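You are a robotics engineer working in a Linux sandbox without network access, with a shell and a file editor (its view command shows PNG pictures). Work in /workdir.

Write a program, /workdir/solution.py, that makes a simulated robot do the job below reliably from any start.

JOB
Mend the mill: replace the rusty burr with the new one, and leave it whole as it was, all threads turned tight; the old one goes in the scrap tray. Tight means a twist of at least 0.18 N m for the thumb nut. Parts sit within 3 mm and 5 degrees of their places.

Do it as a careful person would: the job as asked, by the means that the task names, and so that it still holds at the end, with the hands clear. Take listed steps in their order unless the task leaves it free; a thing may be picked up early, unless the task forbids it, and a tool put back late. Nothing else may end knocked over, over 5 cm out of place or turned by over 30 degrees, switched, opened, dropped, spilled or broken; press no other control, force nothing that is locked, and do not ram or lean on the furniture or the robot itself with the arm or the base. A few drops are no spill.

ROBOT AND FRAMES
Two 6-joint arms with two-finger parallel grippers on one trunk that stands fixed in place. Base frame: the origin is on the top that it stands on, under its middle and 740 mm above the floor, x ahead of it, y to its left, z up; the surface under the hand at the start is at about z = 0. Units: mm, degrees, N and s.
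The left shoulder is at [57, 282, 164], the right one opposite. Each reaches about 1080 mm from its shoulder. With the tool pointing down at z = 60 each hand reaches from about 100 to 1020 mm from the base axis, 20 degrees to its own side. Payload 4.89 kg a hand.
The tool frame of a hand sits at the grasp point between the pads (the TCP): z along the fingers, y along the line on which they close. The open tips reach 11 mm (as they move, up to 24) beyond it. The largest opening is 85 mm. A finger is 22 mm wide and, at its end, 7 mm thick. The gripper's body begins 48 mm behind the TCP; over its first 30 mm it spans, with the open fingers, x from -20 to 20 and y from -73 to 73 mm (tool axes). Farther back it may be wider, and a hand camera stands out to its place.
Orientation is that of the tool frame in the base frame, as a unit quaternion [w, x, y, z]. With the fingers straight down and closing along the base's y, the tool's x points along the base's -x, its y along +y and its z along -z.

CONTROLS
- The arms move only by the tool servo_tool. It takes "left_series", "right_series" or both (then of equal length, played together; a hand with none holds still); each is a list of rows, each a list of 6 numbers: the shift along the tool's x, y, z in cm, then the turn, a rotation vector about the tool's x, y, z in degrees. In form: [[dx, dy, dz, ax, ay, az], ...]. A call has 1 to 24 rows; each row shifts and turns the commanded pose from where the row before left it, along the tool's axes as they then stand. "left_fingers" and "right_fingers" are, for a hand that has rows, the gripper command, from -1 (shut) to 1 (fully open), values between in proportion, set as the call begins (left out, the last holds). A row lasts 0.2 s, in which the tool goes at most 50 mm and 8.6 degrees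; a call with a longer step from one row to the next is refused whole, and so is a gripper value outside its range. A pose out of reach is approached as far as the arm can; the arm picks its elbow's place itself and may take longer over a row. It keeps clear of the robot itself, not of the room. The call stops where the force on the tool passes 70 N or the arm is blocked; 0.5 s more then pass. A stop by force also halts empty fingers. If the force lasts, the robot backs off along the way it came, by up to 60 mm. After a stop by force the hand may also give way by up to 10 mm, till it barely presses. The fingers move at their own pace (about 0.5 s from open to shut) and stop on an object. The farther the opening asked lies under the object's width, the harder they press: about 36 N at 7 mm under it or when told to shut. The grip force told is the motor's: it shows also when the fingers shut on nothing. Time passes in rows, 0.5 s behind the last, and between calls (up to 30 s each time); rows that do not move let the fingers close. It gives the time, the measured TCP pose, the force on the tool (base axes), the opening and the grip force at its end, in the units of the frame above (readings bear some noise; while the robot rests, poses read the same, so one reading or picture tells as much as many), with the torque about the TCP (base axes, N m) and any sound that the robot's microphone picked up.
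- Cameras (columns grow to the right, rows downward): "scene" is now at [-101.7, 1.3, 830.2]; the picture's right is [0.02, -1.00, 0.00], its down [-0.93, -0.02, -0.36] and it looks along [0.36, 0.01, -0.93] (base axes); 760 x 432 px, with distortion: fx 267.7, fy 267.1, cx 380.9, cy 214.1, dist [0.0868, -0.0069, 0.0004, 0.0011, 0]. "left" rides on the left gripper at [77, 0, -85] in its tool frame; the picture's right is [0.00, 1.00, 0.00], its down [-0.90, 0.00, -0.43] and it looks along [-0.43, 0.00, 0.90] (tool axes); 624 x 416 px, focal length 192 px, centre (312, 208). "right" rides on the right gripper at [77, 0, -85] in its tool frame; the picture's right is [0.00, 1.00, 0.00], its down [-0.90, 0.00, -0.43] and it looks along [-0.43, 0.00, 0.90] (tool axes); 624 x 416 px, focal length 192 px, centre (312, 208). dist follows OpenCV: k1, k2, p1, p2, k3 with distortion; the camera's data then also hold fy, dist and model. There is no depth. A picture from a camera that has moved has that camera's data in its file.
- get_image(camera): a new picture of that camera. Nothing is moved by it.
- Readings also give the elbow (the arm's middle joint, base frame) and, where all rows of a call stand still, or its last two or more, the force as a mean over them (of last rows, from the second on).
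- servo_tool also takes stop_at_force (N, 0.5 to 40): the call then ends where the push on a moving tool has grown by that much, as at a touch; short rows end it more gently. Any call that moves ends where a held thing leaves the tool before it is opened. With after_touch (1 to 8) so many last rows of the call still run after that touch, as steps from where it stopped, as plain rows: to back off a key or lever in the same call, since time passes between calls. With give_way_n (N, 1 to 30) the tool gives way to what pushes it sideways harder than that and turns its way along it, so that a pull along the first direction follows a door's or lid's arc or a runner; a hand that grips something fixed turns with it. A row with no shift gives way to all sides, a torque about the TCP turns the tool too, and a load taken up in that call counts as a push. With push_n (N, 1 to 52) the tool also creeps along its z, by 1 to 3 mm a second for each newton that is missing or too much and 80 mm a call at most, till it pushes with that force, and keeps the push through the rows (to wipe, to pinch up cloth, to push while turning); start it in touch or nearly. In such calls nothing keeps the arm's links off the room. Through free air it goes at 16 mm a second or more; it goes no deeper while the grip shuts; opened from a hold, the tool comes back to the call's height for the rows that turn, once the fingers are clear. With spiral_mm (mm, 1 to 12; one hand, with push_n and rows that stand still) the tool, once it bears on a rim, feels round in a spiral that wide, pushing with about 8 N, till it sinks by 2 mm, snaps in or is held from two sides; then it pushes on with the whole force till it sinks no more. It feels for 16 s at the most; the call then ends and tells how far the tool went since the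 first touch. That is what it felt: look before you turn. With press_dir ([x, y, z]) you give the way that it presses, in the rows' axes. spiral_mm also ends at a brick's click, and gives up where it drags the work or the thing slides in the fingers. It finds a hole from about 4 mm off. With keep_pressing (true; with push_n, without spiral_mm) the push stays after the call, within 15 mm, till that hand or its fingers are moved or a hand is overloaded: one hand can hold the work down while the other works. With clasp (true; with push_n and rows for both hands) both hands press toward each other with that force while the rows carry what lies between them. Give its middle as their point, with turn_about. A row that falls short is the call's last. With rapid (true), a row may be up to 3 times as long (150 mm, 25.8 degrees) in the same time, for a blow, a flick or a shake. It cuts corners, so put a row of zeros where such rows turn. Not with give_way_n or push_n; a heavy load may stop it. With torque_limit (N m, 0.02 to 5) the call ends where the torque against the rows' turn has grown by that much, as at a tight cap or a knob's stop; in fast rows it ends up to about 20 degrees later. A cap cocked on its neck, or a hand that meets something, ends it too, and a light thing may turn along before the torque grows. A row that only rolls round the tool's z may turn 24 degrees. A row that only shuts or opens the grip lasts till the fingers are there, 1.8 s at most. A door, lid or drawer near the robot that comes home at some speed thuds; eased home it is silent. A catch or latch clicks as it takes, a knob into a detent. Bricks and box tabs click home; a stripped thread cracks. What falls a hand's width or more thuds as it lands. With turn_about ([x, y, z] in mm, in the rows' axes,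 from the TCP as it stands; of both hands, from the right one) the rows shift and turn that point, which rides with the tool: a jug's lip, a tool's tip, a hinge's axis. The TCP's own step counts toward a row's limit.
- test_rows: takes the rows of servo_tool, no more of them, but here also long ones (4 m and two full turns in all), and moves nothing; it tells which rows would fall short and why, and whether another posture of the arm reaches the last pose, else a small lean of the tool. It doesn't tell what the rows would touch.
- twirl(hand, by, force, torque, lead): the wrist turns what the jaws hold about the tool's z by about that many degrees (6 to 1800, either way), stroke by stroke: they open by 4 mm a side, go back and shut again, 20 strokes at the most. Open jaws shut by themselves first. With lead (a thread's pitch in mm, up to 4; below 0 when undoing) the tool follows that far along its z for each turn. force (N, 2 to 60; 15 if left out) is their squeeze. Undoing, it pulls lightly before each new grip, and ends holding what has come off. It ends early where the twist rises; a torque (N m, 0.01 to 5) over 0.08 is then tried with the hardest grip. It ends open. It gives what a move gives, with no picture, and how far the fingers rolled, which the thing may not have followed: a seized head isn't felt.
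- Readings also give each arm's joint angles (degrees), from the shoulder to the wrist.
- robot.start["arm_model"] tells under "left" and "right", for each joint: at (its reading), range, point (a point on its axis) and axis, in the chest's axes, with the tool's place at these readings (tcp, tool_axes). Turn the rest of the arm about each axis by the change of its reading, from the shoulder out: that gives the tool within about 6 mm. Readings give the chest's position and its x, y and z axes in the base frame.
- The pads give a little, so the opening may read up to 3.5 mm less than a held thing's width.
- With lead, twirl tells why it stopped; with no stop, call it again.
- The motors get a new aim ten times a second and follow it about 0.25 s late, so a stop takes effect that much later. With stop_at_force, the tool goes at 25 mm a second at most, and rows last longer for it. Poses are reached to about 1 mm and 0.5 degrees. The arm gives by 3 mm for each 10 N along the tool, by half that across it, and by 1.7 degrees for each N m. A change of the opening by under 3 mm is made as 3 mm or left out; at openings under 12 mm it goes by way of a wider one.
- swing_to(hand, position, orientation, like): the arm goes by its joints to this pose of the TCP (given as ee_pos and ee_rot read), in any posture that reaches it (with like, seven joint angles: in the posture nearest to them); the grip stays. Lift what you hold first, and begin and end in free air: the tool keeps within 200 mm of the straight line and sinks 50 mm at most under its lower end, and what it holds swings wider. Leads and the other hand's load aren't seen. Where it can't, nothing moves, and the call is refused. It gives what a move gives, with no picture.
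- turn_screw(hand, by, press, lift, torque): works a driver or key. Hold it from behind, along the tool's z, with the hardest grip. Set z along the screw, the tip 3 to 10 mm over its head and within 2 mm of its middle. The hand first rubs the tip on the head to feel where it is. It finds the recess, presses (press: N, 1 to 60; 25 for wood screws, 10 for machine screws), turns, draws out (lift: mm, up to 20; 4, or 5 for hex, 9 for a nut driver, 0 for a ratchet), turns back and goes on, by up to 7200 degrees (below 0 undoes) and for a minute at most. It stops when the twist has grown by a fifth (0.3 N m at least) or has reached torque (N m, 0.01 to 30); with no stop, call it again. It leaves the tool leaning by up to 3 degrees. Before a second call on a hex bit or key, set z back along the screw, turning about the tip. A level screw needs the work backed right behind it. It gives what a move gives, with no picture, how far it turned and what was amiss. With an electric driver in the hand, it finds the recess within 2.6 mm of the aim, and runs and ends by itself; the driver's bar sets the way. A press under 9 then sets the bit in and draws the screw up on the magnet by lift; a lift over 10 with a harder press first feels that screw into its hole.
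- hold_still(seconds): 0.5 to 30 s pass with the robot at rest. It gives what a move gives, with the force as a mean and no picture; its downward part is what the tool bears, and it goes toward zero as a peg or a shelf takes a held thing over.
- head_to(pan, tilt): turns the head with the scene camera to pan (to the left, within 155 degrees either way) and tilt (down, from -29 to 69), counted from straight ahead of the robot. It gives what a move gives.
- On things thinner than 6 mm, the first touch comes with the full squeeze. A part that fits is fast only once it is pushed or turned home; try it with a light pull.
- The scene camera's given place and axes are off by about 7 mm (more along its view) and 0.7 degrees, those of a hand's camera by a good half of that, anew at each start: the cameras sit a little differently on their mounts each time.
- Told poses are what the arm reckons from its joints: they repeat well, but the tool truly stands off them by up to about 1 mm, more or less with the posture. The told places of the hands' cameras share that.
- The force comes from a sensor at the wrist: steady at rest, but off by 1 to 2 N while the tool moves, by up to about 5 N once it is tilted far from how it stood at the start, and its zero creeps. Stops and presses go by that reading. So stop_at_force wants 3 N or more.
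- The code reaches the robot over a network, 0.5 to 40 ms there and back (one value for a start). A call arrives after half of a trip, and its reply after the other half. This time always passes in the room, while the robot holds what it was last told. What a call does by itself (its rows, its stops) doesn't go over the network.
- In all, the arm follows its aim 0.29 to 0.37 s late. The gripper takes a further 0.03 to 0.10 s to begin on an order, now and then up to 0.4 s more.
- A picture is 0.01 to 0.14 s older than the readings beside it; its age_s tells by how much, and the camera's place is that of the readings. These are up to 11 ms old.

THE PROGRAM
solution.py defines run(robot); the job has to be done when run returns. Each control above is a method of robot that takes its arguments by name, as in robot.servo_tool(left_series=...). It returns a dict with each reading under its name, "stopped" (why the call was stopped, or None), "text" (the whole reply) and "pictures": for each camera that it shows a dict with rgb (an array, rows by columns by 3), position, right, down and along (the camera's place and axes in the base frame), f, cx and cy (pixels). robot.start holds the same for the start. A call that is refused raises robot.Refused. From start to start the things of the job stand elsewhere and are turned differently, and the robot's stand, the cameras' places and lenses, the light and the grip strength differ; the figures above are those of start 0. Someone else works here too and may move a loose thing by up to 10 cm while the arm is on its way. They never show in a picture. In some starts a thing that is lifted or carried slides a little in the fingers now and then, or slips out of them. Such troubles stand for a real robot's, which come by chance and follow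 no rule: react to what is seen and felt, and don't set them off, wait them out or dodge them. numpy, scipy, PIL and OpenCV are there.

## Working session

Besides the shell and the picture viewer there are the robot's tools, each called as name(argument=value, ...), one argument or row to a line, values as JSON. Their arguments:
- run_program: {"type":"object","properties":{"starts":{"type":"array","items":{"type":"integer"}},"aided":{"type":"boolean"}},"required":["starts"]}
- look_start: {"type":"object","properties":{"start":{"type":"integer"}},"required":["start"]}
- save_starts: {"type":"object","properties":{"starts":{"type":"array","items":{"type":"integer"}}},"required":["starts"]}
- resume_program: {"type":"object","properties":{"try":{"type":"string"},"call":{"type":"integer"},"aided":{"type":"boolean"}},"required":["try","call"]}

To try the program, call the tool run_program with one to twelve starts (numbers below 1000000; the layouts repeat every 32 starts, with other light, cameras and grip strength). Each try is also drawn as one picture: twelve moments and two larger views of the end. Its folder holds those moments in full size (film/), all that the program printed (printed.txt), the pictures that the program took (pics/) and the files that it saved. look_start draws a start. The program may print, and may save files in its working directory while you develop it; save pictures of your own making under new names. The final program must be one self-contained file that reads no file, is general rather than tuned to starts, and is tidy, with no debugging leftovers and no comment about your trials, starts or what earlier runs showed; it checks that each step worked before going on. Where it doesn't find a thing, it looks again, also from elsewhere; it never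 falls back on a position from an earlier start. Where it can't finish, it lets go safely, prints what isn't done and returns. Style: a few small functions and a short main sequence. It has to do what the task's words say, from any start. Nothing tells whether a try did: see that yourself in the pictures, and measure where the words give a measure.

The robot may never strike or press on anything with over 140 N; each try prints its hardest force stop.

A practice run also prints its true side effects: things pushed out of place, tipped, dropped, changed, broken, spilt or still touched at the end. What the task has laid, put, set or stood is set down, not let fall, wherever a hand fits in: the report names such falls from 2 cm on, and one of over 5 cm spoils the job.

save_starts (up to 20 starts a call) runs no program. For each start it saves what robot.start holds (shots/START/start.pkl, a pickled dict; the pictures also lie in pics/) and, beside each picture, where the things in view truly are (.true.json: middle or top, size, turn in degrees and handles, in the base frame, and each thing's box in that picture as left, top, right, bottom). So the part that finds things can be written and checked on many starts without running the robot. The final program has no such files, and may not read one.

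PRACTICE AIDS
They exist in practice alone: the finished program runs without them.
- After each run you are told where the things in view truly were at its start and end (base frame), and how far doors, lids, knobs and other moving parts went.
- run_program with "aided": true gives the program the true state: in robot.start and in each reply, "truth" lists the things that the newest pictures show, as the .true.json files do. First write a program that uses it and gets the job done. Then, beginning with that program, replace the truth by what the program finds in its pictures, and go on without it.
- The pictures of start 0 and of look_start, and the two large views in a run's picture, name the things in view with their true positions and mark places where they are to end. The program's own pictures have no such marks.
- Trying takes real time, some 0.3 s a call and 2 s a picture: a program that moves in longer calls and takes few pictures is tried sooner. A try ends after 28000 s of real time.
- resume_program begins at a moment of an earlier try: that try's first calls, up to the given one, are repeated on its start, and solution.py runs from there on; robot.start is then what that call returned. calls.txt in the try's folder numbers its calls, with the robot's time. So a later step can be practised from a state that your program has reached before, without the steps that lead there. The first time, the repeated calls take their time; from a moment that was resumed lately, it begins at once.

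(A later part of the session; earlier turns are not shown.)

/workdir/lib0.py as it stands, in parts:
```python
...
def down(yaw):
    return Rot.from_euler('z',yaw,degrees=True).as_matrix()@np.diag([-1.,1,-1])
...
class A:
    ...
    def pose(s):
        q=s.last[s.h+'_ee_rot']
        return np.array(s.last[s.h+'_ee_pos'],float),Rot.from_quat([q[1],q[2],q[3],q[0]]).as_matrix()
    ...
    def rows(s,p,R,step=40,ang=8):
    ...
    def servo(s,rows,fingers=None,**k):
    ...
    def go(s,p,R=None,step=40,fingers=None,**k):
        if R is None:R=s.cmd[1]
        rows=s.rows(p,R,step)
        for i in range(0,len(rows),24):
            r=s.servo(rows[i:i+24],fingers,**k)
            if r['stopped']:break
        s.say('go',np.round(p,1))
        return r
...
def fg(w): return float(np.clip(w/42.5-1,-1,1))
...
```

```bash
cd /workdir; python3 - <<'E'
import pickle,numpy as np
for s in range(32):
    st=pickle.load(open(f'shots/{s}/start.pkl','rb'))
    p=st['pictures']['right']
    rel=np.array(p['position'])-st['right_ee_pos']
    print(s,{k:v for k,v in p.items() if k in('f','cx','cy','fy','dist','model')},p['rgb'].shape,rel.round(1),np.round(p['along'],3),p['rgb'].mean((0,1)).round(),st['left_joint angles'][0],st['right_ee_rot'])
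E
cat >> lib0.py <<'E'
LOG=[]
def snap(a,tag):
    r=a.r.get_image(camera=a.h);p,R=a.pose()
    LOG.append(dict(tag=tag,pic=r['pictures'][a.h],p=p,R=R,w=a.last[a.h+'_width'],truth=r.get('truth')))
    return r
def T(r,name):
    return [t for t in r['truth'] if t['name']==name and 'centre' in t]
E
cat > e1.py <<'E'
def run(robot):
    a=A(robot,'right')
    p=a.pose()[0]
    a.go([min(p[0],290),p[1],max(p[2],300)],down(0))
    a.go([230,20,340]);a.servo(Z);r=snap(a,'over')
    m=T(r,'mill body')[0];C=np.array(m['centre'][:2]);psi=m['yaw'];th=psi+180;u=np.array([np.cos(np.radians(psi)),np.sin(np.radians(psi))])
    tray=T(r,'scrap tray');nb=T(r,'new burr')[0]
    a.go([330,-170,300]);a.servo(Z);r=snap(a,'side')
    a.go([*C,240],down(30));a.servo(Z);r=snap(a,'mill')
    a.go([*C,215],down(120));a.servo(Z);r=snap(a,'mill')
    a.go([*C,240],down(210));a.servo(Z);r=snap(a,'mill')
    a.go([*C,215],down(th));a.servo(Z);r=snap(a,'mill')
    def test(name,way):
        keep=a.cmd;rows=[]
        for p,R in way:
            rows+=a.rows(p,R,step=150,ang=30);a.cmd=(np.array(p,float),R)
        a.cmd=keep
        r=robot.test_rows(right_series=rows);print('TEST',name,len(rows),r['text'][:400])
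        return r
    for N in (C+66*u,C-66*u):
        r=test('nut+',[([*N,215],down(th)),([*N,136],down(th)),([*N,136],down(215))])
        r=test('nut-',[([*N,215],down(th)),([*N,136],down(th)),([*N,136],down(0)),([*N,136],down(-90))])
    print(r.keys())
    test('burr',[([*C,114],down(th))])
    if tray:
        t=tray[0]['centre'][:2]
        test('tray',[([*t,215],down(th)),([*t,40],down(th))])
        test('tray90',[([*t,215],down(120)),([*t,40],down(120))])
    y=(nb['yaw']-45)%90+45
    a.go([*nb['centre'][:2],215],down(y));a.servo(Z);r=snap(a,'burr')
    a.go([*nb['centre'][:2],120],down(y),fingers=fg(64));a.servo(Z);r=snap(a,'burr')
    test('new',[([*nb['centre'][:2],57],down(y))])
    pickle.dump(LOG,open('log.pkl','wb'))
E
cat lib0.py e1.py > solution.py
```

```text
0 {'f': 192.4, 'cx': 312.0, 'cy': 208.0} (416, 624, 3) [-77.6   0.1  85. ] [ 0.431 -0.001 -0.902] [93. 91. 77.] 1.4 [0.0, 0.0, 1.0, 0.0]
1 {'f': 192.4, 'cx': 312.0, 'cy': 208.0} (416, 624, 3) [-76.4   0.4  85.1] [ 0.428 -0.002 -0.904] [92. 94. 82.] -37.7 [-0.001, 0.0, 1.0, -0.001]
2 {'f': 192.4, 'cx': 312.0, 'cy': 208.0} (416, 624, 3) [-77.4  -0.7  85.2] [ 0.432  0.001 -0.902] [98. 93. 80.] -25.6 [0.0, 0.0, 1.0, 0.0]
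3 {'f': 192.4, 'cx': 312.0, 'cy': 208.0} (416, 624, 3) [-76.   -1.   85.2] [ 0.429  0.001 -0.903] [91. 91. 83.] -29.2 [-0.001, -0.001, 1.0, -0.001]
4 {'f': 192.4, 'cx': 312.0, 'cy': 208.0} (416, 624, 3) [-77.4   0.3  85.3] [ 0.43  -0.001 -0.903] [90. 85. 74.] -6.5 [0.0, 0.0, 1.0, 0.001]
5 {'f': 192.4, 'cx': 312.0, 'cy': 208.0} (416, 624, 3) [-77.8  -0.5  84.9] [ 0.431 -0.001 -0.902] [89. 87. 77.] -6.2 [0.001, 0.0, 1.0, 0.0]
6 {'f': 192.4, 'cx': 312.0, 'cy': 208.0} (416, 624, 3) [-75.9   0.   84.6] [ 0.43   0.001 -0.903] [104.  98.  84.] -31.4 [0.0, 0.001, 1.0, 0.001]
7 {'f': 192.4, 'cx': 312.0, 'cy': 208.0} (416, 624, 3) [-76.8   1.1  84.9] [ 0.432 -0.    -0.902] [87. 81. 71.] -26.6 [0.0, 0.0, 1.0, 0.0]
8 {'f': 192.4, 'cx': 312.0, 'cy': 208.0} (416, 624, 3) [-76.3  -0.5  84.8] [ 0.43   0.001 -0.903] [79. 77. 67.] -46.5 [0.0, 0.0, 1.0, 0.001]
9 {'f': 192.4, 'cx': 312.0, 'cy': 208.0} (416, 624, 3) [-76.7   0.8  85. ] [ 0.429 -0.    -0.904] [90. 83. 70.] -38.6 [0.0, 0.0, 1.0, 0.0]
10 {'f': 192.4, 'cx': 312.0, 'cy': 208.0} (416, 624, 3) [-77.4  -0.9  85.1] [ 0.431  0.    -0.902] [84. 83. 70.] -32.6 [0.0, -0.001, 1.0, 0.0]
11 {'f': 192.4, 'cx': 312.0, 'cy': 208.0} (416, 624, 3) [-76.    0.   85.1] [ 0.43   0.001 -0.903] [79. 78. 68.] 10.6 [0.0, 0.0, 1.0, 0.0]
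12 {'f': 192.4, 'cx': 312.0, 'cy': 208.0} (416, 624, 3) [-76.8  -0.7  84.8] [ 0.429  0.001 -0.903] [80. 78. 70.] 5.7 [0.0, 0.0, 1.0, 0.0]
13 {'f': 192.4, 'cx': 312.0, 'cy': 208.0} (416, 624, 3) [-77.8  -0.9  85.3] [ 0.433  0.001 -0.902] [90. 82. 68.] -10.0 [0.001, -0.002, 1.0, -0.001]
14 {'f': 192.4, 'cx': 312.0, 'cy': 208.0} (416, 624, 3) [-76.4  -0.4  85.2] [ 0.43   0.    -0.903] [96. 95. 81.] -5.0 [0.0, 0.0, 1.0, 0.0]
15 {'f': 192.4, 'cx': 312.0, 'cy': 208.0} (416, 624, 3) [-75.7   0.1  85. ] [ 0.428 -0.002 -0.904] [102.  99.  87.] -18.2 [-0.001, 0.0, 1.0, -0.001]
16 {'f': 192.4, 'cx': 312.0, 'cy': 208.0} (416, 624, 3) [-76.1   0.9  85.2] [ 0.431  0.002 -0.902] [83. 84. 78.] -38.7 [0.0, 0.0, 1.0, 0.0]
17 {'f': 192.4, 'cx': 312.0, 'cy': 208.0} (416, 624, 3) [-76.2   0.3  84.9] [ 0.431 -0.    -0.902] [83. 84. 77.] -2.0 [0.0, 0.0, 1.0, 0.0]
18 {'f': 192.4, 'cx': 312.0, 'cy': 208.0} (416, 624, 3) [-76.   -0.7  85.1] [ 0.428  0.004 -0.904] [92. 98. 93.] 6.4 [-0.001, 0.001, 1.0, 0.002]
19 {'f': 192.4, 'cx': 312.0, 'cy': 208.0} (416, 624, 3) [-77.8   0.   85. ] [ 0.431  0.001 -0.902] [94. 90. 79.] -15.3 [0.0, 0.0, 1.0, 0.0]
20 {'f': 192.4, 'cx': 312.0, 'cy': 208.0} (416, 624, 3) [-76.1  -0.9  85.2] [ 0.43  -0.001 -0.903] [79. 78. 69.] -46.1 [0.0, 0.0, 1.0, 0.0]
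21 {'f': 192.4, 'cx': 312.0, 'cy': 208.0} (416, 624, 3) [-76.6  -1.2  85.3] [ 0.431  0.001 -0.902] [84. 81. 70.] -39.7 [0.0, 0.0, 1.0, 0.0]
22 {'f': 192.4, 'cx': 312.0, 'cy': 208.0} (416, 624, 3) [-77.2   0.8  84.9] [ 0.428  0.    -0.904] [102.  99.  89.] -4.4 [0.0, 0.0, 1.0, 0.0]
23 {'f': 192.4, 'cx': 312.0, 'cy': 208.0} (416, 624, 3) [-77.    0.6  84.6] [ 0.429 -0.001 -0.903] [89. 86. 77.] 6.6 [0.0, -0.001, 1.0, 0.0]
24 {'f': 192.4, 'cx': 312.0, 'cy': 208.0} (416, 624, 3) [-77.4   0.3  85.1] [ 0.429  0.001 -0.903] [81. 86. 86.] -1.2 [0.0, 0.0, 1.0, 0.0]
25 {'f': 192.4, 'cx': 312.0, 'cy': 208.0} (416, 624, 3) [-77.6   0.   85.5] [ 0.429  0.    -0.903] [88. 87. 77.] -49.9 [-0.001, 0.0, 1.0, 0.0]
26 {'f': 192.4, 'cx': 312.0, 'cy': 208.0} (416, 624, 3) [-77.    0.7  85.1] [ 0.43  -0.    -0.903] [79. 78. 70.] -25.2 [0.0, 0.0, 1.0, -0.001]
27 {'f': 192.4, 'cx': 312.0, 'cy': 208.0} (416, 624, 3) [-77.9   0.1  85.3] [ 0.43   0.001 -0.903] [84. 81. 71.] -18.6 [0.0, 0.0, 1.0, 0.0]
28 {'f': 192.4, 'cx': 312.0, 'cy': 208.0} (416, 624, 3) [-77.    1.   85.2] [ 0.43  -0.003 -0.903] [128. 123. 106.] -0.3 [0.0, 0.001, 1.0, 0.0]
29 {'f': 192.4, 'cx': 312.0, 'cy': 208.0} (416, 624, 3) [-75.9  -0.3  85. ] [ 0.43   0.003 -0.903] [79. 72. 59.] -36.0 [0.0, -0.001, 1.0, 0.0]
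30 {'f': 192.4, 'cx': 312.0, 'cy': 208.0} (416, 624, 3) [-76.3  -0.1  84.8] [ 0.43   0.    -0.903] [100. 105.  96.] -4.8 [0.0, 0.0, 1.0, 0.0]
31 {'f': 192.4, 'cx': 312.0, 'cy': 208.0} (416, 624, 3) [-75.9   0.2  85.1] [ 0.429 -0.001 -0.903] [89. 85. 76.] -45.0 [0.0, 0.0, 1.0, 0.0]
```

run_program(
  starts=[1,3,11,19],
  aided=true,
)

```text
start 1: the program ran to its end; ended at 28 s after 33 calls; force stops 0; side effects: none; picture: runs/017_start1/film.png
truly, at the start (base frame, mm): mill body middle [120.0, 52.0, 58.0], turned -91.0 degrees; new burr middle [262.0, -221.0, 31.0], turned -94.0 degrees; cone shaft middle [120.0, 51.0, 113.0], turned -91.0 degrees; red hopper middle [120.0, 52.0, 121.0], turned -91.0 degrees; mill crank middle [119.0, 13.0, 164.0], turned -91.0 degrees; thumb nut middle [121.0, 118.0, 114.0], turned -91.0 degrees; thumb nut middle [119.0, -14.0, 114.0], turned -91.0 degrees; rusty burr middle [120.0, 52.0, 89.0], turned -91.0 degrees; scrap tray top [247.0, 276.0, 4.0], turned -105.0 degrees; teal lunch box middle [600.0, 40.0, 609.0], turned -90.0 degrees; bamboo tray middle [600.0, 360.0, 585.0], turned 0.0 degrees; grey drying tray middle [600.0, -280.0, 589.0], turned 0.0 degrees; leaflet middle [507.0, 80.0, 133.0], turned -85.0 degrees; lunch box lid middle [600.0, -365.0, 598.0], turned 0.0 degrees; scrap tray middle [247.0, 276.0, 14.0], turned -105.0 degrees
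truly, at the end (base frame, mm): mill body middle [120.0, 52.0, 58.0], turned -91.0 degrees; new burr middle [262.0, -221.0, 31.0], turned -94.0 degrees; cone shaft middle [120.0, 51.0, 113.0], turned -91.0 degrees; red hopper middle [120.0, 52.0, 121.0], turned -91.0 degrees; mill crank middle [119.0, 13.0, 164.0], turned -91.0 degrees; thumb nut middle [121.0, 118.0, 114.0], turned -91.0 degrees; thumb nut middle [119.0, -14.0, 114.0], turned -91.0 degrees; scrap tray top [247.0, 276.0, 4.0], turned -105.0 degrees; maple block middle [262.0, -221.0, 10.0], turned -94.0 degrees; hinge pin middle [282.0, -437.0, 21.0], turned -90.0 degrees; pin rest middle [285.0, -465.0, 11.0], turned -90.0 degrees; hinge pin middle [282.0, -493.0, 21.0], turned -90.0 degrees; red knob middle [197.0, -510.0, 18.0], turned 90.0 degrees; bamboo tray middle [600.0, 360.0, 585.0], turned 0.0 degrees; tall upright middle [300.0, -585.0, 55.0], turned -90.0 degrees; tall upright middle [225.0, -585.0, 55.0], turned -90.0 degrees
1.4 go [290.  -11.3 432.1] -> [290.1, -11.5, 432.5] yaw 0.0 F [0.8, 0.4, -0.6] M [-0.05, 0.12, -0.01] w 85.2 0.0
2.6 go [230  20 340] -> [230.6, 20.4, 340.1] yaw -0.0 F [1.0, -0.2, 0.3] M [0.06, 0.14, 0.01] w 85.2 0.1
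5.4 go [ 330 -170  300] -> [330.0, -170.2, 299.5] yaw 0.0 F [0.0, 0.1, -0.4] M [-0.01, -0.01, -0.01] w 85.2 0.0
8.6 go [120.  52. 240.] -> [119.9, 51.2, 239.2] yaw 29.9 F [0.5, 0.0, -0.4] M [0.01, 0.06, 0.0] w 85.2 0.0
12.6 go [120.  52. 215.] -> [120.4, 51.4, 214.3] yaw 120.2 F [0.7, 0.4, 0.4] M [-0.06, 0.1, 0.01] w 85.2 0.0
16.6 go [120.  52. 240.] -> [120.3, 51.3, 239.6] yaw -150.0 F [0.5, 0.1, -0.3] M [-0.02, 0.06, 0.0] w 85.2 0.1
21.4 go [120.  52. 215.] -> [120.7, 51.3, 214.1] yaw 89.0 F [0.8, 0.5, -0.1] M [-0.06, 0.12, 0.01] w 85.2 0.1
TEST nut+ 7 every row is in reach
TEST nut- 8 every row is in reach
TEST nut+ 7 right hand would fall short: row 1 (row 1: the arm would meet the other arm; short by 6.0 mm and 0.0 degrees; another posture of the arm reaches the last pose)
TEST nut- 8 right hand would fall short: row 1 (row 1: the arm would meet the other arm; short by 6.0 mm and 0.0 degrees; another posture of the arm reaches the last pose)
dict_keys(['stopped', 'text', 'right hand would fall short', 'truth', 'pictures'])
TEST burr 1 every row is in reach
TEST tray 4 right hand would fall short: row 2, 3, 4 (row 2: the arm would meet the other arm; short by 84.0 mm and 0.0 degrees; no clear posture reaches the last pose from here; it does with the tool turned by [22.0, 21.0, 0.0] degrees about the base axes)
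TEST tray90 4 right hand would fall short: row 2, 3, 4 (row 2: the arm would meet the other arm; short by 50.0 mm and 6.0 degrees; no clear posture reaches the last pose from here; it does with the tool turned by [4.0, 14.0, 0.0] degrees about the base axes)
24.7 go [ 262. -221.  215.] -> [262.5, -221.0, 213.5] yaw 86.0 F [-0.5, 0.2, -0.2] M [-0.02, -0.07, 0.0] w 85.2 0.1
26.9 go [ 262. -221.  120.] -> [262.9, -221.1, 119.0] yaw 86.0 F [1.2, 0.2, 0.2] M [0.0, 0.16, 0.0] w 64.4 0.1
TEST new 1 every row is in reach

start 3: the program ran to its end; ended at 29 s after 33 calls; force stops 0; side effects: none; picture: runs/017_start3/film.png
truly, at the start (base frame, mm): mill body middle [210.0, 70.0, 58.0], turned -139.0 degrees; new burr middle [255.0, -170.0, 31.0], turned -67.0 degrees; cone shaft middle [210.0, 70.0, 113.0], turned -139.0 degrees; red hopper middle [210.0, 70.0, 121.0], turned -139.0 degrees; mill crank middle [180.0, 45.0, 164.0], turned -139.0 degrees; thumb nut middle [260.0, 113.0, 114.0], turned -139.0 degrees; thumb nut middle [160.0, 27.0, 114.0], turned -139.0 degrees; rusty burr middle [210.0, 70.0, 89.0], turned -139.0 degrees; scrap tray top [265.0, 308.0, 4.0], turned -72.0 degrees; scrap tray middle [265.0, 308.0, 14.0], turned -72.0 degrees; leaflet middle [524.0, 202.0, 133.0], turned -74.0 degrees
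truly, at the end (base frame, mm): mill body middle [210.0, 70.0, 58.0], turned -139.0 degrees; new burr middle [255.0, -170.0, 31.0], turned -67.0 degrees; cone shaft middle [210.0, 70.0, 113.0], turned -139.0 degrees; red hopper middle [210.0, 70.0, 121.0], turned -139.0 degrees; mill crank middle [180.0, 45.0, 164.0], turned -139.0 degrees; thumb nut middle [260.0, 113.0, 114.0], turned -139.0 degrees; thumb nut middle [160.0, 27.0, 114.0], turned -139.0 degrees; rusty burr middle [210.0, 70.0, 89.0], turned -139.0 degrees; scrap tray top [265.0, 308.0, 4.0], turned -72.0 degrees; maple block middle [255.0, -170.0, 10.0], turned -67.0 degrees; hinge pin middle [282.0, -387.0, 21.0], turned -90.0 degrees; pin rest middle [285.0, -415.0, 11.0], turned -90.0 degrees; hinge pin middle [282.0, -443.0, 21.0], turned -90.0 degrees; red knob middle [197.0, -460.0, 18.0], turned 90.0 degrees; scrap tray middle [265.0, 308.0, 14.0], turned -72.0 degrees; tall upright middle [225.0, -535.0, 55.0], turned -90.0 degrees
1.3 go [290.   38.6 431.9] -> [289.6, 38.4, 432.5] yaw 0.1 F [0.0, 0.0, 0.3] M [0.0, 0.02, 0.02] w 85.1 0.0
2.6 go [230  20 340] -> [230.1, 19.8, 339.5] yaw 0.1 F [-0.2, 0.0, 0.1] M [-0.01, -0.01, 0.0] w 85.1 0.1
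5.3 go [ 330 -170  300] -> [330.5, -170.8, 300.1] yaw 0.1 F [-0.6, 0.2, 0.3] M [-0.02, -0.08, 0.01] w 85.1 0.0
8.3 go [210.  70. 240.] -> [209.7, 69.6, 240.2] yaw 30.3 F [-0.3, 0.1, -0.1] M [0.01, -0.04, 0.02] w 85.1 0.1
12.2 go [210.  70. 215.] -> [210.2, 69.8, 214.5] yaw 120.1 F [-0.7, 0.1, 0.4] M [-0.03, -0.1, 0.0] w 85.1 0.1
16.1 go [210.  70. 240.] -> [210.9, 69.3, 239.7] yaw -150.1 F [-0.5, 0.0, -0.4] M [0.02, -0.06, 0.01] w 85.1 0.0
22.1 go [210.  70. 215.] -> [210.3, 69.3, 215.4] yaw 41.2 F [-0.7, -0.2, 0.4] M [0.01, -0.09, 0.0] w 85.1 0.1
TEST nut+ 8 every row is in reach
TEST nut- 7 every row is in reach
TEST nut+ 8 every row is in reach
TEST nut- 7 every row is in reach
dict_keys(['stopped', 'text', 'every row is in reach', 'truth', 'pictures'])
TEST burr 1 every row is in reach
TEST tray 4 right hand would fall short: row 4 (row 4: the arm would meet the other arm; short by 72.0 mm and 0.0 degrees; no clear posture reaches the last pose from here; it does with the tool turned by [-10.0, 11.0, 0.0] degrees about the base axes)
TEST tray90 5 right hand would fall short: row 4, 5 (row 4: the arm would meet the other arm; short by 41.0 mm and 0.0 degrees; no clear posture reaches the last pose from here; it does with the tool turned by [-8.0, 13.0, 0.0] degrees about the base axes)
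25.9 go [ 255. -170.  215.] -> [255.7, -171.0, 215.2] yaw 113.3 F [-0.5, 0.2, 0.5] M [-0.02, -0.08, 0.01] w 85.1 0.0
28.1 go [ 255. -170.  120.] -> [255.7, -170.2, 120.6] yaw 113.3 F [-0.6, -0.2, 0.5] M [0.02, -0.08, 0.01] w 64.4 0.1
TEST new 1 every row is in reach

start 11: the program ran to its end; ended at 29 s after 33 calls; force stops 0; side effects: none; picture: runs/017_start11/film.png
truly, at the start (base frame, mm): mill body middle [170.0, 30.0, 58.0], turned -108.0 degrees; new burr middle [141.0, -170.0, 31.0], turned -110.0 degrees; cone shaft middle [170.0, 30.0, 113.0], turned -108.0 degrees; red hopper middle [170.0, 30.0, 121.0], turned -108.0 degrees; mill crank middle [158.0, -7.0, 164.0], turned -108.0 degrees; thumb nut middle [191.0, 93.0, 114.0], turned -108.0 degrees; thumb nut middle [149.0, -33.0, 114.0], turned -108.0 degrees; rusty burr middle [170.0, 30.0, 89.0], turned -108.0 degrees; scrap tray top [169.0, 251.0, 4.0], turned -89.0 degrees; press lever middle [375.0, -541.0, 19.0], turned -90.0 degrees; leaflet middle [440.0, 85.0, 133.0], turned -79.0 degrees; hinge pin middle [232.0, -437.0, 21.0], turned -90.0 degrees; pin rest middle [235.0, -465.0, 11.0], turned -90.0 degrees; hinge pin middle [232.0, -493.0, 21.0], turned -90.0 degrees; scrap tray middle [169.0, 251.0, 14.0], turned -89.0 degrees; grey drying tray middle [550.0, -280.0, 589.0], turned 0.0 degrees
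truly, at the end (base frame, mm): mill body middle [170.0, 30.0, 58.0], turned -108.0 degrees; new burr middle [141.0, -170.0, 31.0], turned -110.0 degrees; cone shaft middle [170.0, 30.0, 113.0], turned -108.0 degrees; red hopper middle [170.0, 30.0, 121.0], turned -108.0 degrees; mill crank middle [158.0, -7.0, 164.0], turned -108.0 degrees; thumb nut middle [191.0, 93.0, 114.0], turned -108.0 degrees; thumb nut middle [149.0, -33.0, 114.0], turned -108.0 degrees; rusty burr middle [170.0, 30.0, 89.0], turned -108.0 degrees; scrap tray top [169.0, 251.0, 4.0], turned -89.0 degrees; maple block middle [141.0, -170.0, 10.0], turned -110.0 degrees; hinge pin middle [232.0, -437.0, 21.0], turned -90.0 degrees; pin rest middle [235.0, -465.0, 11.0], turned -90.0 degrees; leaflet middle [440.0, 85.0, 133.0], turned -79.0 degrees; scrap tray middle [169.0, 251.0, 14.0], turned -89.0 degrees; tall upright middle [175.0, -585.0, 55.0], turned -90.0 degrees; press lever middle [375.0, -541.0, 19.0], turned -90.0 degrees
2.1 go [ 290.  -282.1  300. ] -> [290.1, -281.9, 300.6] yaw -0.0 F [0.0, -0.9, -0.3] M [0.14, 0.0, -0.01] w 85.3 0.1
4.4 go [230  20 340] -> [229.9, 21.1, 340.2] yaw -0.0 F [-0.1, -0.4, 0.0] M [0.08, -0.03, -0.01] w 85.3 0.0
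7.1 go [ 330 -170  300] -> [330.4, -170.1, 300.2] yaw 0.0 F [0.2, -0.8, -0.3] M [0.11, 0.04, -0.01] w 85.3 0.0
10.1 go [170.  30. 240.] -> [170.4, 30.0, 240.4] yaw 29.9 F [0.1, 0.0, 0.4] M [0.02, 0.01, 0.0] w 85.3 0.2
14.0 go [170.  30. 215.] -> [170.4, 30.4, 215.5] yaw 120.3 F [-0.5, 0.0, 1.0] M [0.0, -0.07, 0.02] w 85.3 0.1
17.9 go [170.  30. 240.] -> [170.8, 30.5, 240.5] yaw -149.7 F [-0.5, -0.7, 0.2] M [0.1, -0.07, -0.02] w 85.3 0.0
23.1 go [170.  30. 215.] -> [170.7, 30.5, 214.8] yaw 71.7 F [-0.2, -0.4, 0.6] M [0.06, -0.02, 0.01] w 85.3 0.1
TEST nut+ 7 every row is in reach
TEST nut- 8 every row is in reach
TEST nut+ 7 every row is in reach
TEST nut- 8 every row is in reach
dict_keys(['stopped', 'text', 'every row is in reach', 'truth', 'pictures'])
TEST burr 1 every row is in reach
TEST tray 4 right hand would fall short: row 2, 3, 4 (row 2: the arm would meet the other arm; short by 31.0 mm and 0.0 degrees; no clear posture reaches the last pose from here; it does with the tool turned by [-7.0, 13.0, 0.0] degrees about the base axes)
TEST tray90 4 right hand would fall short: row 2, 3 (row 2: the arm would meet the other arm; short by 31.0 mm and 7.0 degrees; another posture of the arm reaches the last pose)
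25.9 go [ 141. -170.  215.] -> [141.0, -169.9, 214.3] yaw 70.2 F [0.0, -0.1, 0.4] M [0.01, 0.01, -0.01] w 85.3 0.0
28.0 go [ 141. -170.  120.] -> [141.2, -170.5, 119.8] yaw 70.2 F [-0.2, -0.5, 1.1] M [0.08, -0.02, -0.01] w 64.5 0.1
TEST new 1 every row is in reach

start 19: the program ran to its end; ended at 30 s after 33 calls; force stops 0; side effects: none; picture: runs/017_start19/film.png
truly, at the start (base frame, mm): mill body middle [181.0, 202.0, 58.0], turned -106.0 degrees; new burr middle [190.0, -38.0, 31.0], turned -84.0 degrees; cone shaft middle [181.0, 202.0, 113.0], turned -106.0 degrees; red hopper middle [181.0, 202.0, 121.0], turned -106.0 degrees; mill crank middle [171.0, 165.0, 164.0], turned -106.0 degrees; thumb nut middle [199.0, 266.0, 114.0], turned -106.0 degrees; thumb nut middle [164.0, 139.0, 114.0], turned -106.0 degrees; rusty burr middle [181.0, 202.0, 89.0], turned -106.0 degrees; scrap tray top [239.0, 403.0, 4.0], turned -78.0 degrees; leaflet middle [424.0, 177.0, 133.0], turned -93.0 degrees; scrap tray middle [239.0, 403.0, 14.0], turned -78.0 degrees
truly, at the end (base frame, mm): mill body middle [181.0, 202.0, 58.0], turned -106.0 degrees; new burr middle [190.0, -38.0, 31.0], turned -84.0 degrees; cone shaft middle [181.0, 202.0, 113.0], turned -106.0 degrees; red hopper middle [181.0, 202.0, 121.0], turned -106.0 degrees; mill crank middle [171.0, 165.0, 164.0], turned -106.0 degrees; thumb nut middle [199.0, 266.0, 114.0], turned -106.0 degrees; thumb nut middle [164.0, 139.0, 114.0], turned -106.0 degrees; scrap tray top [239.0, 403.0, 4.0], turned -78.0 degrees; maple block middle [190.0, -38.0, 10.0], turned -84.0 degrees; hinge pin middle [282.0, -287.0, 21.0], turned -90.0 degrees; pin rest middle [285.0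, -315.0, 11.0], turned -90.0 degrees; leaflet middle [424.0, 177.0, 133.0], turned -93.0 degrees; hinge pin middle [282.0, -343.0, 21.0], turned -90.0 degrees; red knob middle [197.0, -360.0, 18.0], turned 90.0 degrees; tall upright middle [225.0, -435.0, 55.0], turned -90.0 degrees; scrap tray middle [239.0, 403.0, 14.0], turned -78.0 degrees
1.4 go [290.   12.8 432.1] -> [289.7, 12.8, 431.8] yaw -0.0 F [0.0, 0.0, 0.5] M [-0.02, 0.02, -0.01] w 85.3 0.1
3.5 go [230  20 340] -> [230.2, 19.8, 340.3] yaw -0.0 F [0.3, -0.6, 0.7] M [0.07, 0.05, 0.0] w 85.3 0.0
7.1 go [ 330 -170  300] -> [330.0, -171.1, 300.0] yaw 0.1 F [0.1, 0.0, 0.4] M [-0.02, 0.02, 0.02] w 85.3 0.0
11.1 go [181. 202. 240.] -> [180.7, 201.9, 239.2] yaw 30.0 F [0.2, -0.6, 0.5] M [0.07, 0.02, 0.0] w 85.3 0.0
15.1 go [181. 202. 215.] -> [181.1, 201.7, 214.0] yaw 120.1 F [0.5, -0.5, 0.5] M [0.07, 0.06, 0.02] w 85.3 0.1
19.0 go [181. 202. 240.] -> [181.1, 201.5, 239.4] yaw -149.7 F [0.1, -0.4, -0.1] M [0.03, 0.01, -0.02] w 85.3 0.0
24.0 go [181. 202. 215.] -> [181.3, 201.7, 213.5] yaw 73.8 F [0.4, -0.2, 0.6] M [0.02, 0.07, 0.02] w 85.3 0.1
TEST nut+ 7 every row is in reach
TEST nut- 8 every row is in reach
TEST nut+ 7 right hand would fall short: row 1, 2, 3, 4, 5, 6, 7 (row 1: the arm would meet the other arm; short by 65.0 mm and 0.0 degrees; no clear posture reaches the last pose from here)
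TEST nut- 8 right hand would fall short: row 1, 2, 3, 4, 5, 6, 7, 8 (row 1: the arm would meet the other arm; short by 65.0 mm and 0.0 degrees; no clear posture reaches the last pose from here)
dict_keys(['stopped', 'text', 'right hand would fall short', 'truth', 'pictures'])
TEST burr 1 right hand would fall short: row 1 (row 1: the arm would meet the other arm; short by 100.0 mm and 0.0 degrees; no clear posture reaches the last pose from here)
TEST tray 4 right hand would fall short: row 1, 2, 3, 4 (row 1: the arm would meet the other arm; short by 103.0 mm and 0.0 degrees; another posture of the arm reaches the last pose)
TEST tray90 4 right hand would fall short: row 1, 2, 3, 4 (row 1: the arm would meet the other arm; short by 103.0 mm and 22.0 degrees; another posture of the arm reaches the last pose)
27.2 go [190. -38. 215.] -> [190.2, -38.4, 213.5] yaw 96.0 F [0.1, 0.3, 0.5] M [-0.06, 0.01, 0.02] w 85.3 0.0
29.4 go [190. -38. 120.] -> [190.1, -38.3, 118.9] yaw 96.0 F [0.3, -0.7, 0.6] M [0.08, 0.04, 0.03] w 64.4 0.1
TEST new 1 every row is in reach
```

```bash
cd /workdir; ls -d runs/*; for d in $(ls -d runs/* | tail -4); do echo $d; grep "TEST\|reach\|stopped\|dict" $d/printed.txt | cut -c1-400; done; ls -la $d
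```

```text
runs/002_start1
runs/004_start0
runs/005_start0
runs/006_start0
runs/007_start0
runs/008_start0
runs/009_start0
runs/010_start0
runs/011_start0
runs/012_start0
runs/013_start0
runs/014_start0
runs/015_start0
runs/016_start0
runs/017_start1
runs/017_start11
runs/017_start19
runs/017_start3
runs/017_start1
TEST nut+ 7 every row is in reach
TEST nut- 8 every row is in reach
TEST nut+ 7 right hand would fall short: row 1 (row 1: the arm would meet the other arm; short by 6.0 mm and 0.0 degrees; another posture of the arm reaches the last pose)
TEST nut- 8 right hand would fall short: row 1 (row 1: the arm would meet the other arm; short by 6.0 mm and 0.0 degrees; another posture of the arm reaches the last pose)
dict_keys(['stopped', 'text', 'right hand would fall short', 'truth', 'pictures'])
TEST burr 1 every row is in reach
TEST tray 4 right hand would fall short: row 2, 3, 4 (row 2: the arm would meet the other arm; short by 84.0 mm and 0.0 degrees; no clear posture reaches the last pose from here; it does with the tool turned by [22.0, 21.0, 0.0] degrees about the base axes)
TEST tray90 4 right hand would fall short: row 2, 3, 4 (row 2: the arm would meet the other arm; short by 50.0 mm and 6.0 degrees; no clear posture reaches the last pose from here; it does with the tool turned by [4.0, 14.0, 0.0] degrees about the base axes)
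TEST new 1 every row is in reach
runs/017_start11
TEST nut+ 7 every row is in reach
TEST nut- 8 every row is in reach
TEST nut+ 7 every row is in reach
TEST nut- 8 every row is in reach
dict_keys(['stopped', 'text', 'every row is in reach', 'truth', 'pictures'])
TEST burr 1 every row is in reach
TEST tray 4 right hand would fall short: row 2, 3, 4 (row 2: the arm would meet the other arm; short by 31.0 mm and 0.0 degrees; no clear posture reaches the last pose from here; it does with the tool turned by [-7.0, 13.0, 0.0] degrees about the base axes)
TEST tray90 4 right hand would fall short: row 2, 3 (row 2: the arm would meet the other arm; short by 31.0 mm and 7.0 degrees; another posture of the arm reaches the last pose)
TEST new 1 every row is in reach
runs/017_start19
TEST nut+ 7 every row is in reach
TEST nut- 8 every row is in reach
TEST nut+ 7 right hand would fall short: row 1, 2, 3, 4, 5, 6, 7 (row 1: the arm would meet the other arm; short by 65.0 mm and 0.0 degrees; no clear posture reaches the last pose from here)
TEST nut- 8 right hand would fall short: row 1, 2, 3, 4, 5, 6, 7, 8 (row 1: the arm would meet the other arm; short by 65.0 mm and 0.0 degrees; no clear posture reaches the last pose from here)
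dict_keys(['stopped', 'text', 'right hand would fall short', 'truth', 'pictures'])
TEST burr 1 right hand would fall short: row 1 (row 1: the arm would meet the other arm; short by 100.0 mm and 0.0 degrees; no clear posture reaches the last pose from here)
TEST tray 4 right hand would fall short: row 1, 2, 3, 4 (row 1: the arm would meet the other arm; short by 103.0 mm and 0.0 degrees; another posture of the arm reaches the last pose)
TEST tray90 4 right hand would fall short: row 1, 2, 3, 4 (row 1: the arm would meet the other arm; short by 103.0 mm and 22.0 degrees; another posture of the arm reaches the last pose)
TEST new 1 every row is in reach
runs/017_start3
TEST nut+ 8 every row is in reach
TEST nut- 7 every row is in reach
TEST nut+ 8 every row is in reach
TEST nut- 7 every row is in reach
dict_keys(['stopped', 'text', 'every row is in reach', 'truth', 'pictures'])
TEST burr 1 every row is in reach
TEST tray 4 right hand would fall short: row 4 (row 4: the arm would meet the other arm; short by 72.0 mm and 0.0 degrees; no clear posture reaches the last pose from here; it does with the tool turned by [-10.0, 11.0, 0.0] degrees about the base axes)
TEST tray90 5 right hand would fall short: row 4, 5 (row 4: the arm would meet the other arm; short by 41.0 mm and 0.0 degrees; no clear posture reaches the last pose from here; it does with the tool turned by [-8.0, 13.0, 0.0] degrees about the base axes)
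TEST new 1 every row is in reach
total 7176
drwxr-xr-x  4 agent agent    4096 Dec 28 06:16 .
drwxr-xr-x 20 agent agent    4096 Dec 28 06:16 ..
-rw-r--r--  1 agent agent     658 Jan  1  1970 calls.txt
drwxr-xr-x  2 agent agent    4096 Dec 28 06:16 film
-rw-r--r--  1 agent agent 1063908 Jan  1  1970 film.png
-rw-r--r--  1 agent agent 6249257 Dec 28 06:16 log.pkl
drwxr-xr-x  2 agent agent    4096 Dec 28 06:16 pics
-rw-r--r--  1 agent agent    1791 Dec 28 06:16 printed.txt
-rw-r--r--  1 agent agent    6101 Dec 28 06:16 solution.py
```

```bash
cd /workdir; ls; cat lib0.py; cat e1.py; ls runs
```

```text
dump.py
e1.py
lib0.py
mont.py
pics
runs
shots
solution.py
start0
import numpy as np, cv2, pickle
from scipy.spatial.transform import Rotation as Rot
def down(yaw):
    return Rot.from_euler('z',yaw,degrees=True).as_matrix()@np.diag([-1.,1,-1])
def tool(yaw,pitch=0,roll=0):
    return down(yaw)@Rot.from_euler('y',pitch,degrees=True).as_matrix()@Rot.from_euler('x',roll,degrees=True).as_matrix()
def ext(w): return 10.55+np.sqrt(57.15**2-(w/2-4.93)**2)-43.05
class A:
    def __init__(s,robot,h):
        s.r=robot;s.h=h;s.last=robot.start;s.cmd=s.pose()
    def pose(s):
        q=s.last[s.h+'_ee_rot']
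        return np.array(s.last[s.h+'_ee_pos'],float),Rot.from_quat([q[1],q[2],q[3],q[0]]).as_matrix()
    def yaw(s):
        R=s.pose()[1];return np.degrees(np.arctan2(-R[1,0],-R[0,0]))
    def rows(s,p,R,step=40,ang=8):
        p0,R0=s.cmd
        p=np.array(p,float)
        rv=Rot.from_matrix(R0.T@R).as_rotvec()
        n=max(1,int(np.ceil(max(np.linalg.norm(p-p0)/step,np.degrees(np.linalg.norm(rv))/ang))))
        out=[]
        for i in range(n):
            Ri=R0@Rot.from_rotvec(rv*i/n).as_matrix()
            out.append([float(x) for x in list(Ri.T@(p-p0)/n/10)+list(np.degrees(rv)/n)])
        return out
    def servo(s,rows,fingers=None,**k):
        k[s.h+'_series']=rows
        if fingers is not None:k[s.h+'_fingers']=fingers
        s.last=s.r.servo_tool(**k)
        p,R=s.cmd;p0=p
        for r in rows:
            p=p+R@np.array(r[:3])*10;R=R@Rot.from_rotvec(np.radians(r[3:])).as_matrix()
        s.cmd=(p,R)
        if s.last['stopped'] and "row's line" in s.last['stopped'] and np.linalg.norm(p-p0)>0:
            d=(p-p0)/np.linalg.norm(p-p0);s.cmd=(p0+d*(d@(s.pose()[0]-p0)),R)
        elif s.last['stopped'] or 'out of reach' in s.last['text'] or np.linalg.norm(s.pose()[0]-p)>3 or 'push_n' in k or 'give_way_n' in k: s.cmd=s.pose()
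        return s.last
    def go(s,p,R=None,step=40,fingers=None,**k):
        if R is None:R=s.cmd[1]
        rows=s.rows(p,R,step)
        for i in range(0,len(rows),24):
            r=s.servo(rows[i:i+24],fingers,**k)
            if r['stopped']:break
        s.say('go',np.round(p,1))
        return r
    def z(s,z,**k):
        return s.go([*s.cmd[0][:2],z],**k)
    def say(s,*a):
        r=s.last;h=s.h
        print(r['t'],*a,'->',r[h+'_ee_pos'],'yaw %.1f'%s.yaw(),'F',r[h+'_force'],'M',r[h+'_moment'],'w',r[h+'_width'],r[h+'_grip_force'])
        ex=[l for l in r['text'].split('\n') if not l.startswith(('t:','left_','right_','chest','head pan','right joints','left joints'))]
        if ex:print('     ',ex)
    def grip(s,w):
        s.servo([[0]*6]*2,fingers=float(np.clip(w/42.5-1,-1,1)));s.say('grip',w)
        return s.last
    def twirl(s,**k):
        s.last=s.r.twirl(hand=s.h,**k);s.cmd=s.pose();s.say('twirl',k);return s.last
    def pic(s,*names):
        r=s.r.get_image(camera=s.h)
        for t in r.get('truth',[]):
            if any(n in t['name'] for n in names) and 'centre' in t: print('        T',t['name'],t['centre'],t['yaw'],t['tilt'],t['foot_top_z'])
        return r
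    def camat(s,c,R):
        return np.array(c,float)-R@np.array([77,0,-85.])
def roll_rows(deg):
    n=int(np.ceil(abs(deg)/23.9));return [[0,0,0,0,0,-deg/n]]*n
Z=[[0.]*6]
def fg(w): return float(np.clip(w/42.5-1,-1,1))
def undo(a,N,z0,lo=-80,hi=215):
    a.go([*N,z0],down(lo),step=10)
    for k in range(12):
        a.servo(Z*2,fingers=-1);f0=np.array(a.last['right_mean force']);a.say('shut',f0)
        a.servo(roll_rows(hi-lo)+[[0,0,-.2,0,0,0]]+Z*3);f1=np.array(a.last['right_mean force']);a.say('turn',np.round(f1-f0,2))
        if f1[2]-f0[2]>-1.5:
            a.servo([[0,0,-.2,0,0,0]]+Z*3);f1=np.array(a.last['right_mean force']);a.say('pull',np.round(f1-f0,2))
            if f1[2]-f0[2]>-1.5: return k
            a.servo([[0,0,.2,0,0,0]])
        a.servo(Z+roll_rows(lo-hi)+[[0,0,.2-(hi-lo)/3600,0,0,0]],fingers=fg(35));a.say('back')
def doup(a,lo=-80,hi=215,n=12):
    for k in range(n):
        a.servo(Z*2,fingers=-1);f0=np.array(a.last['right_mean force']);a.say('shut',f0)
        r=a.servo(roll_rows(lo-hi),torque_limit=0.1);a.say('turn')
        if r['stopped']: return k
        a.servo(Z+roll_rows(hi-lo)+[[0,0,(hi-lo)/3600,0,0,0]],fingers=fg(35));a.say('back')
LOG=[]
def snap(a,tag):
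    r=a.r.get_image(camera=a.h);p,R=a.pose()
    LOG.append(dict(tag=tag,pic=r['pictures'][a.h],p=p,R=R,w=a.last[a.h+'_width'],truth=r.get('truth')))
    return r
def T(r,name):
    return [t for t in r['truth'] if t['name']==name and 'centre' in t]
def run(robot):
    a=A(robot,'right')
    p=a.pose()[0]
    a.go([min(p[0],290),p[1],max(p[2],300)],down(0))
    a.go([230,20,340]);a.servo(Z);r=snap(a,'over')
    m=T(r,'mill body')[0];C=np.array(m['centre'][:2]);psi=m['yaw'];th=psi+180;u=np.array([np.cos(np.radians(psi)),np.sin(np.radians(psi))])
    tray=T(r,'scrap tray');nb=T(r,'new burr')[0]
    a.go([330,-170,300]);a.servo(Z);r=snap(a,'side')
    a.go([*C,240],down(30));a.servo(Z);r=snap(a,'mill')
    a.go([*C,215],down(120));a.servo(Z);r=snap(a,'mill')
    a.go([*C,240],down(210));a.servo(Z);r=snap(a,'mill')
    a.go([*C,215],down(th));a.servo(Z);r=snap(a,'mill')
    def test(name,way):
        keep=a.cmd;rows=[]
        for p,R in way:
            rows+=a.rows(p,R,step=150,ang=30);a.cmd=(np.array(p,float),R)
        a.cmd=keep
        r=robot.test_rows(right_series=rows);print('TEST',name,len(rows),r['text'][:400])
        return r
    for N in (C+66*u,C-66*u):
        r=test('nut+',[([*N,215],down(th)),([*N,136],down(th)),([*N,136],down(215))])
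        r=test('nut-',[([*N,215],down(th)),([*N,136],down(th)),([*N,136],down(0)),([*N,136],down(-90))])
    print(r.keys())
    test('burr',[([*C,114],down(th))])
    if tray:
        t=tray[0]['centre'][:2]
        test('tray',[([*t,215],down(th)),([*t,40],down(th))])
        test('tray90',[([*t,215],down(120)),([*t,40],down(120))])
    y=(nb['yaw']-45)%90+45
    a.go([*nb['centre'][:2],215],down(y));a.servo(Z);r=snap(a,'burr')
    a.go([*nb['centre'][:2],120],down(y),fingers=fg(64));a.servo(Z);r=snap(a,'burr')
    test('new',[([*nb['centre'][:2],57],down(y))])
    pickle.dump(LOG,open('log.pkl','wb'))
002_start1
004_start0
005_start0
006_start0
007_start0
008_start0
009_start0
010_start0
011_start0
012_start0
013_start0
014_start0
015_start0
016_start0
017_start1
017_start11
017_start19
017_start3
```

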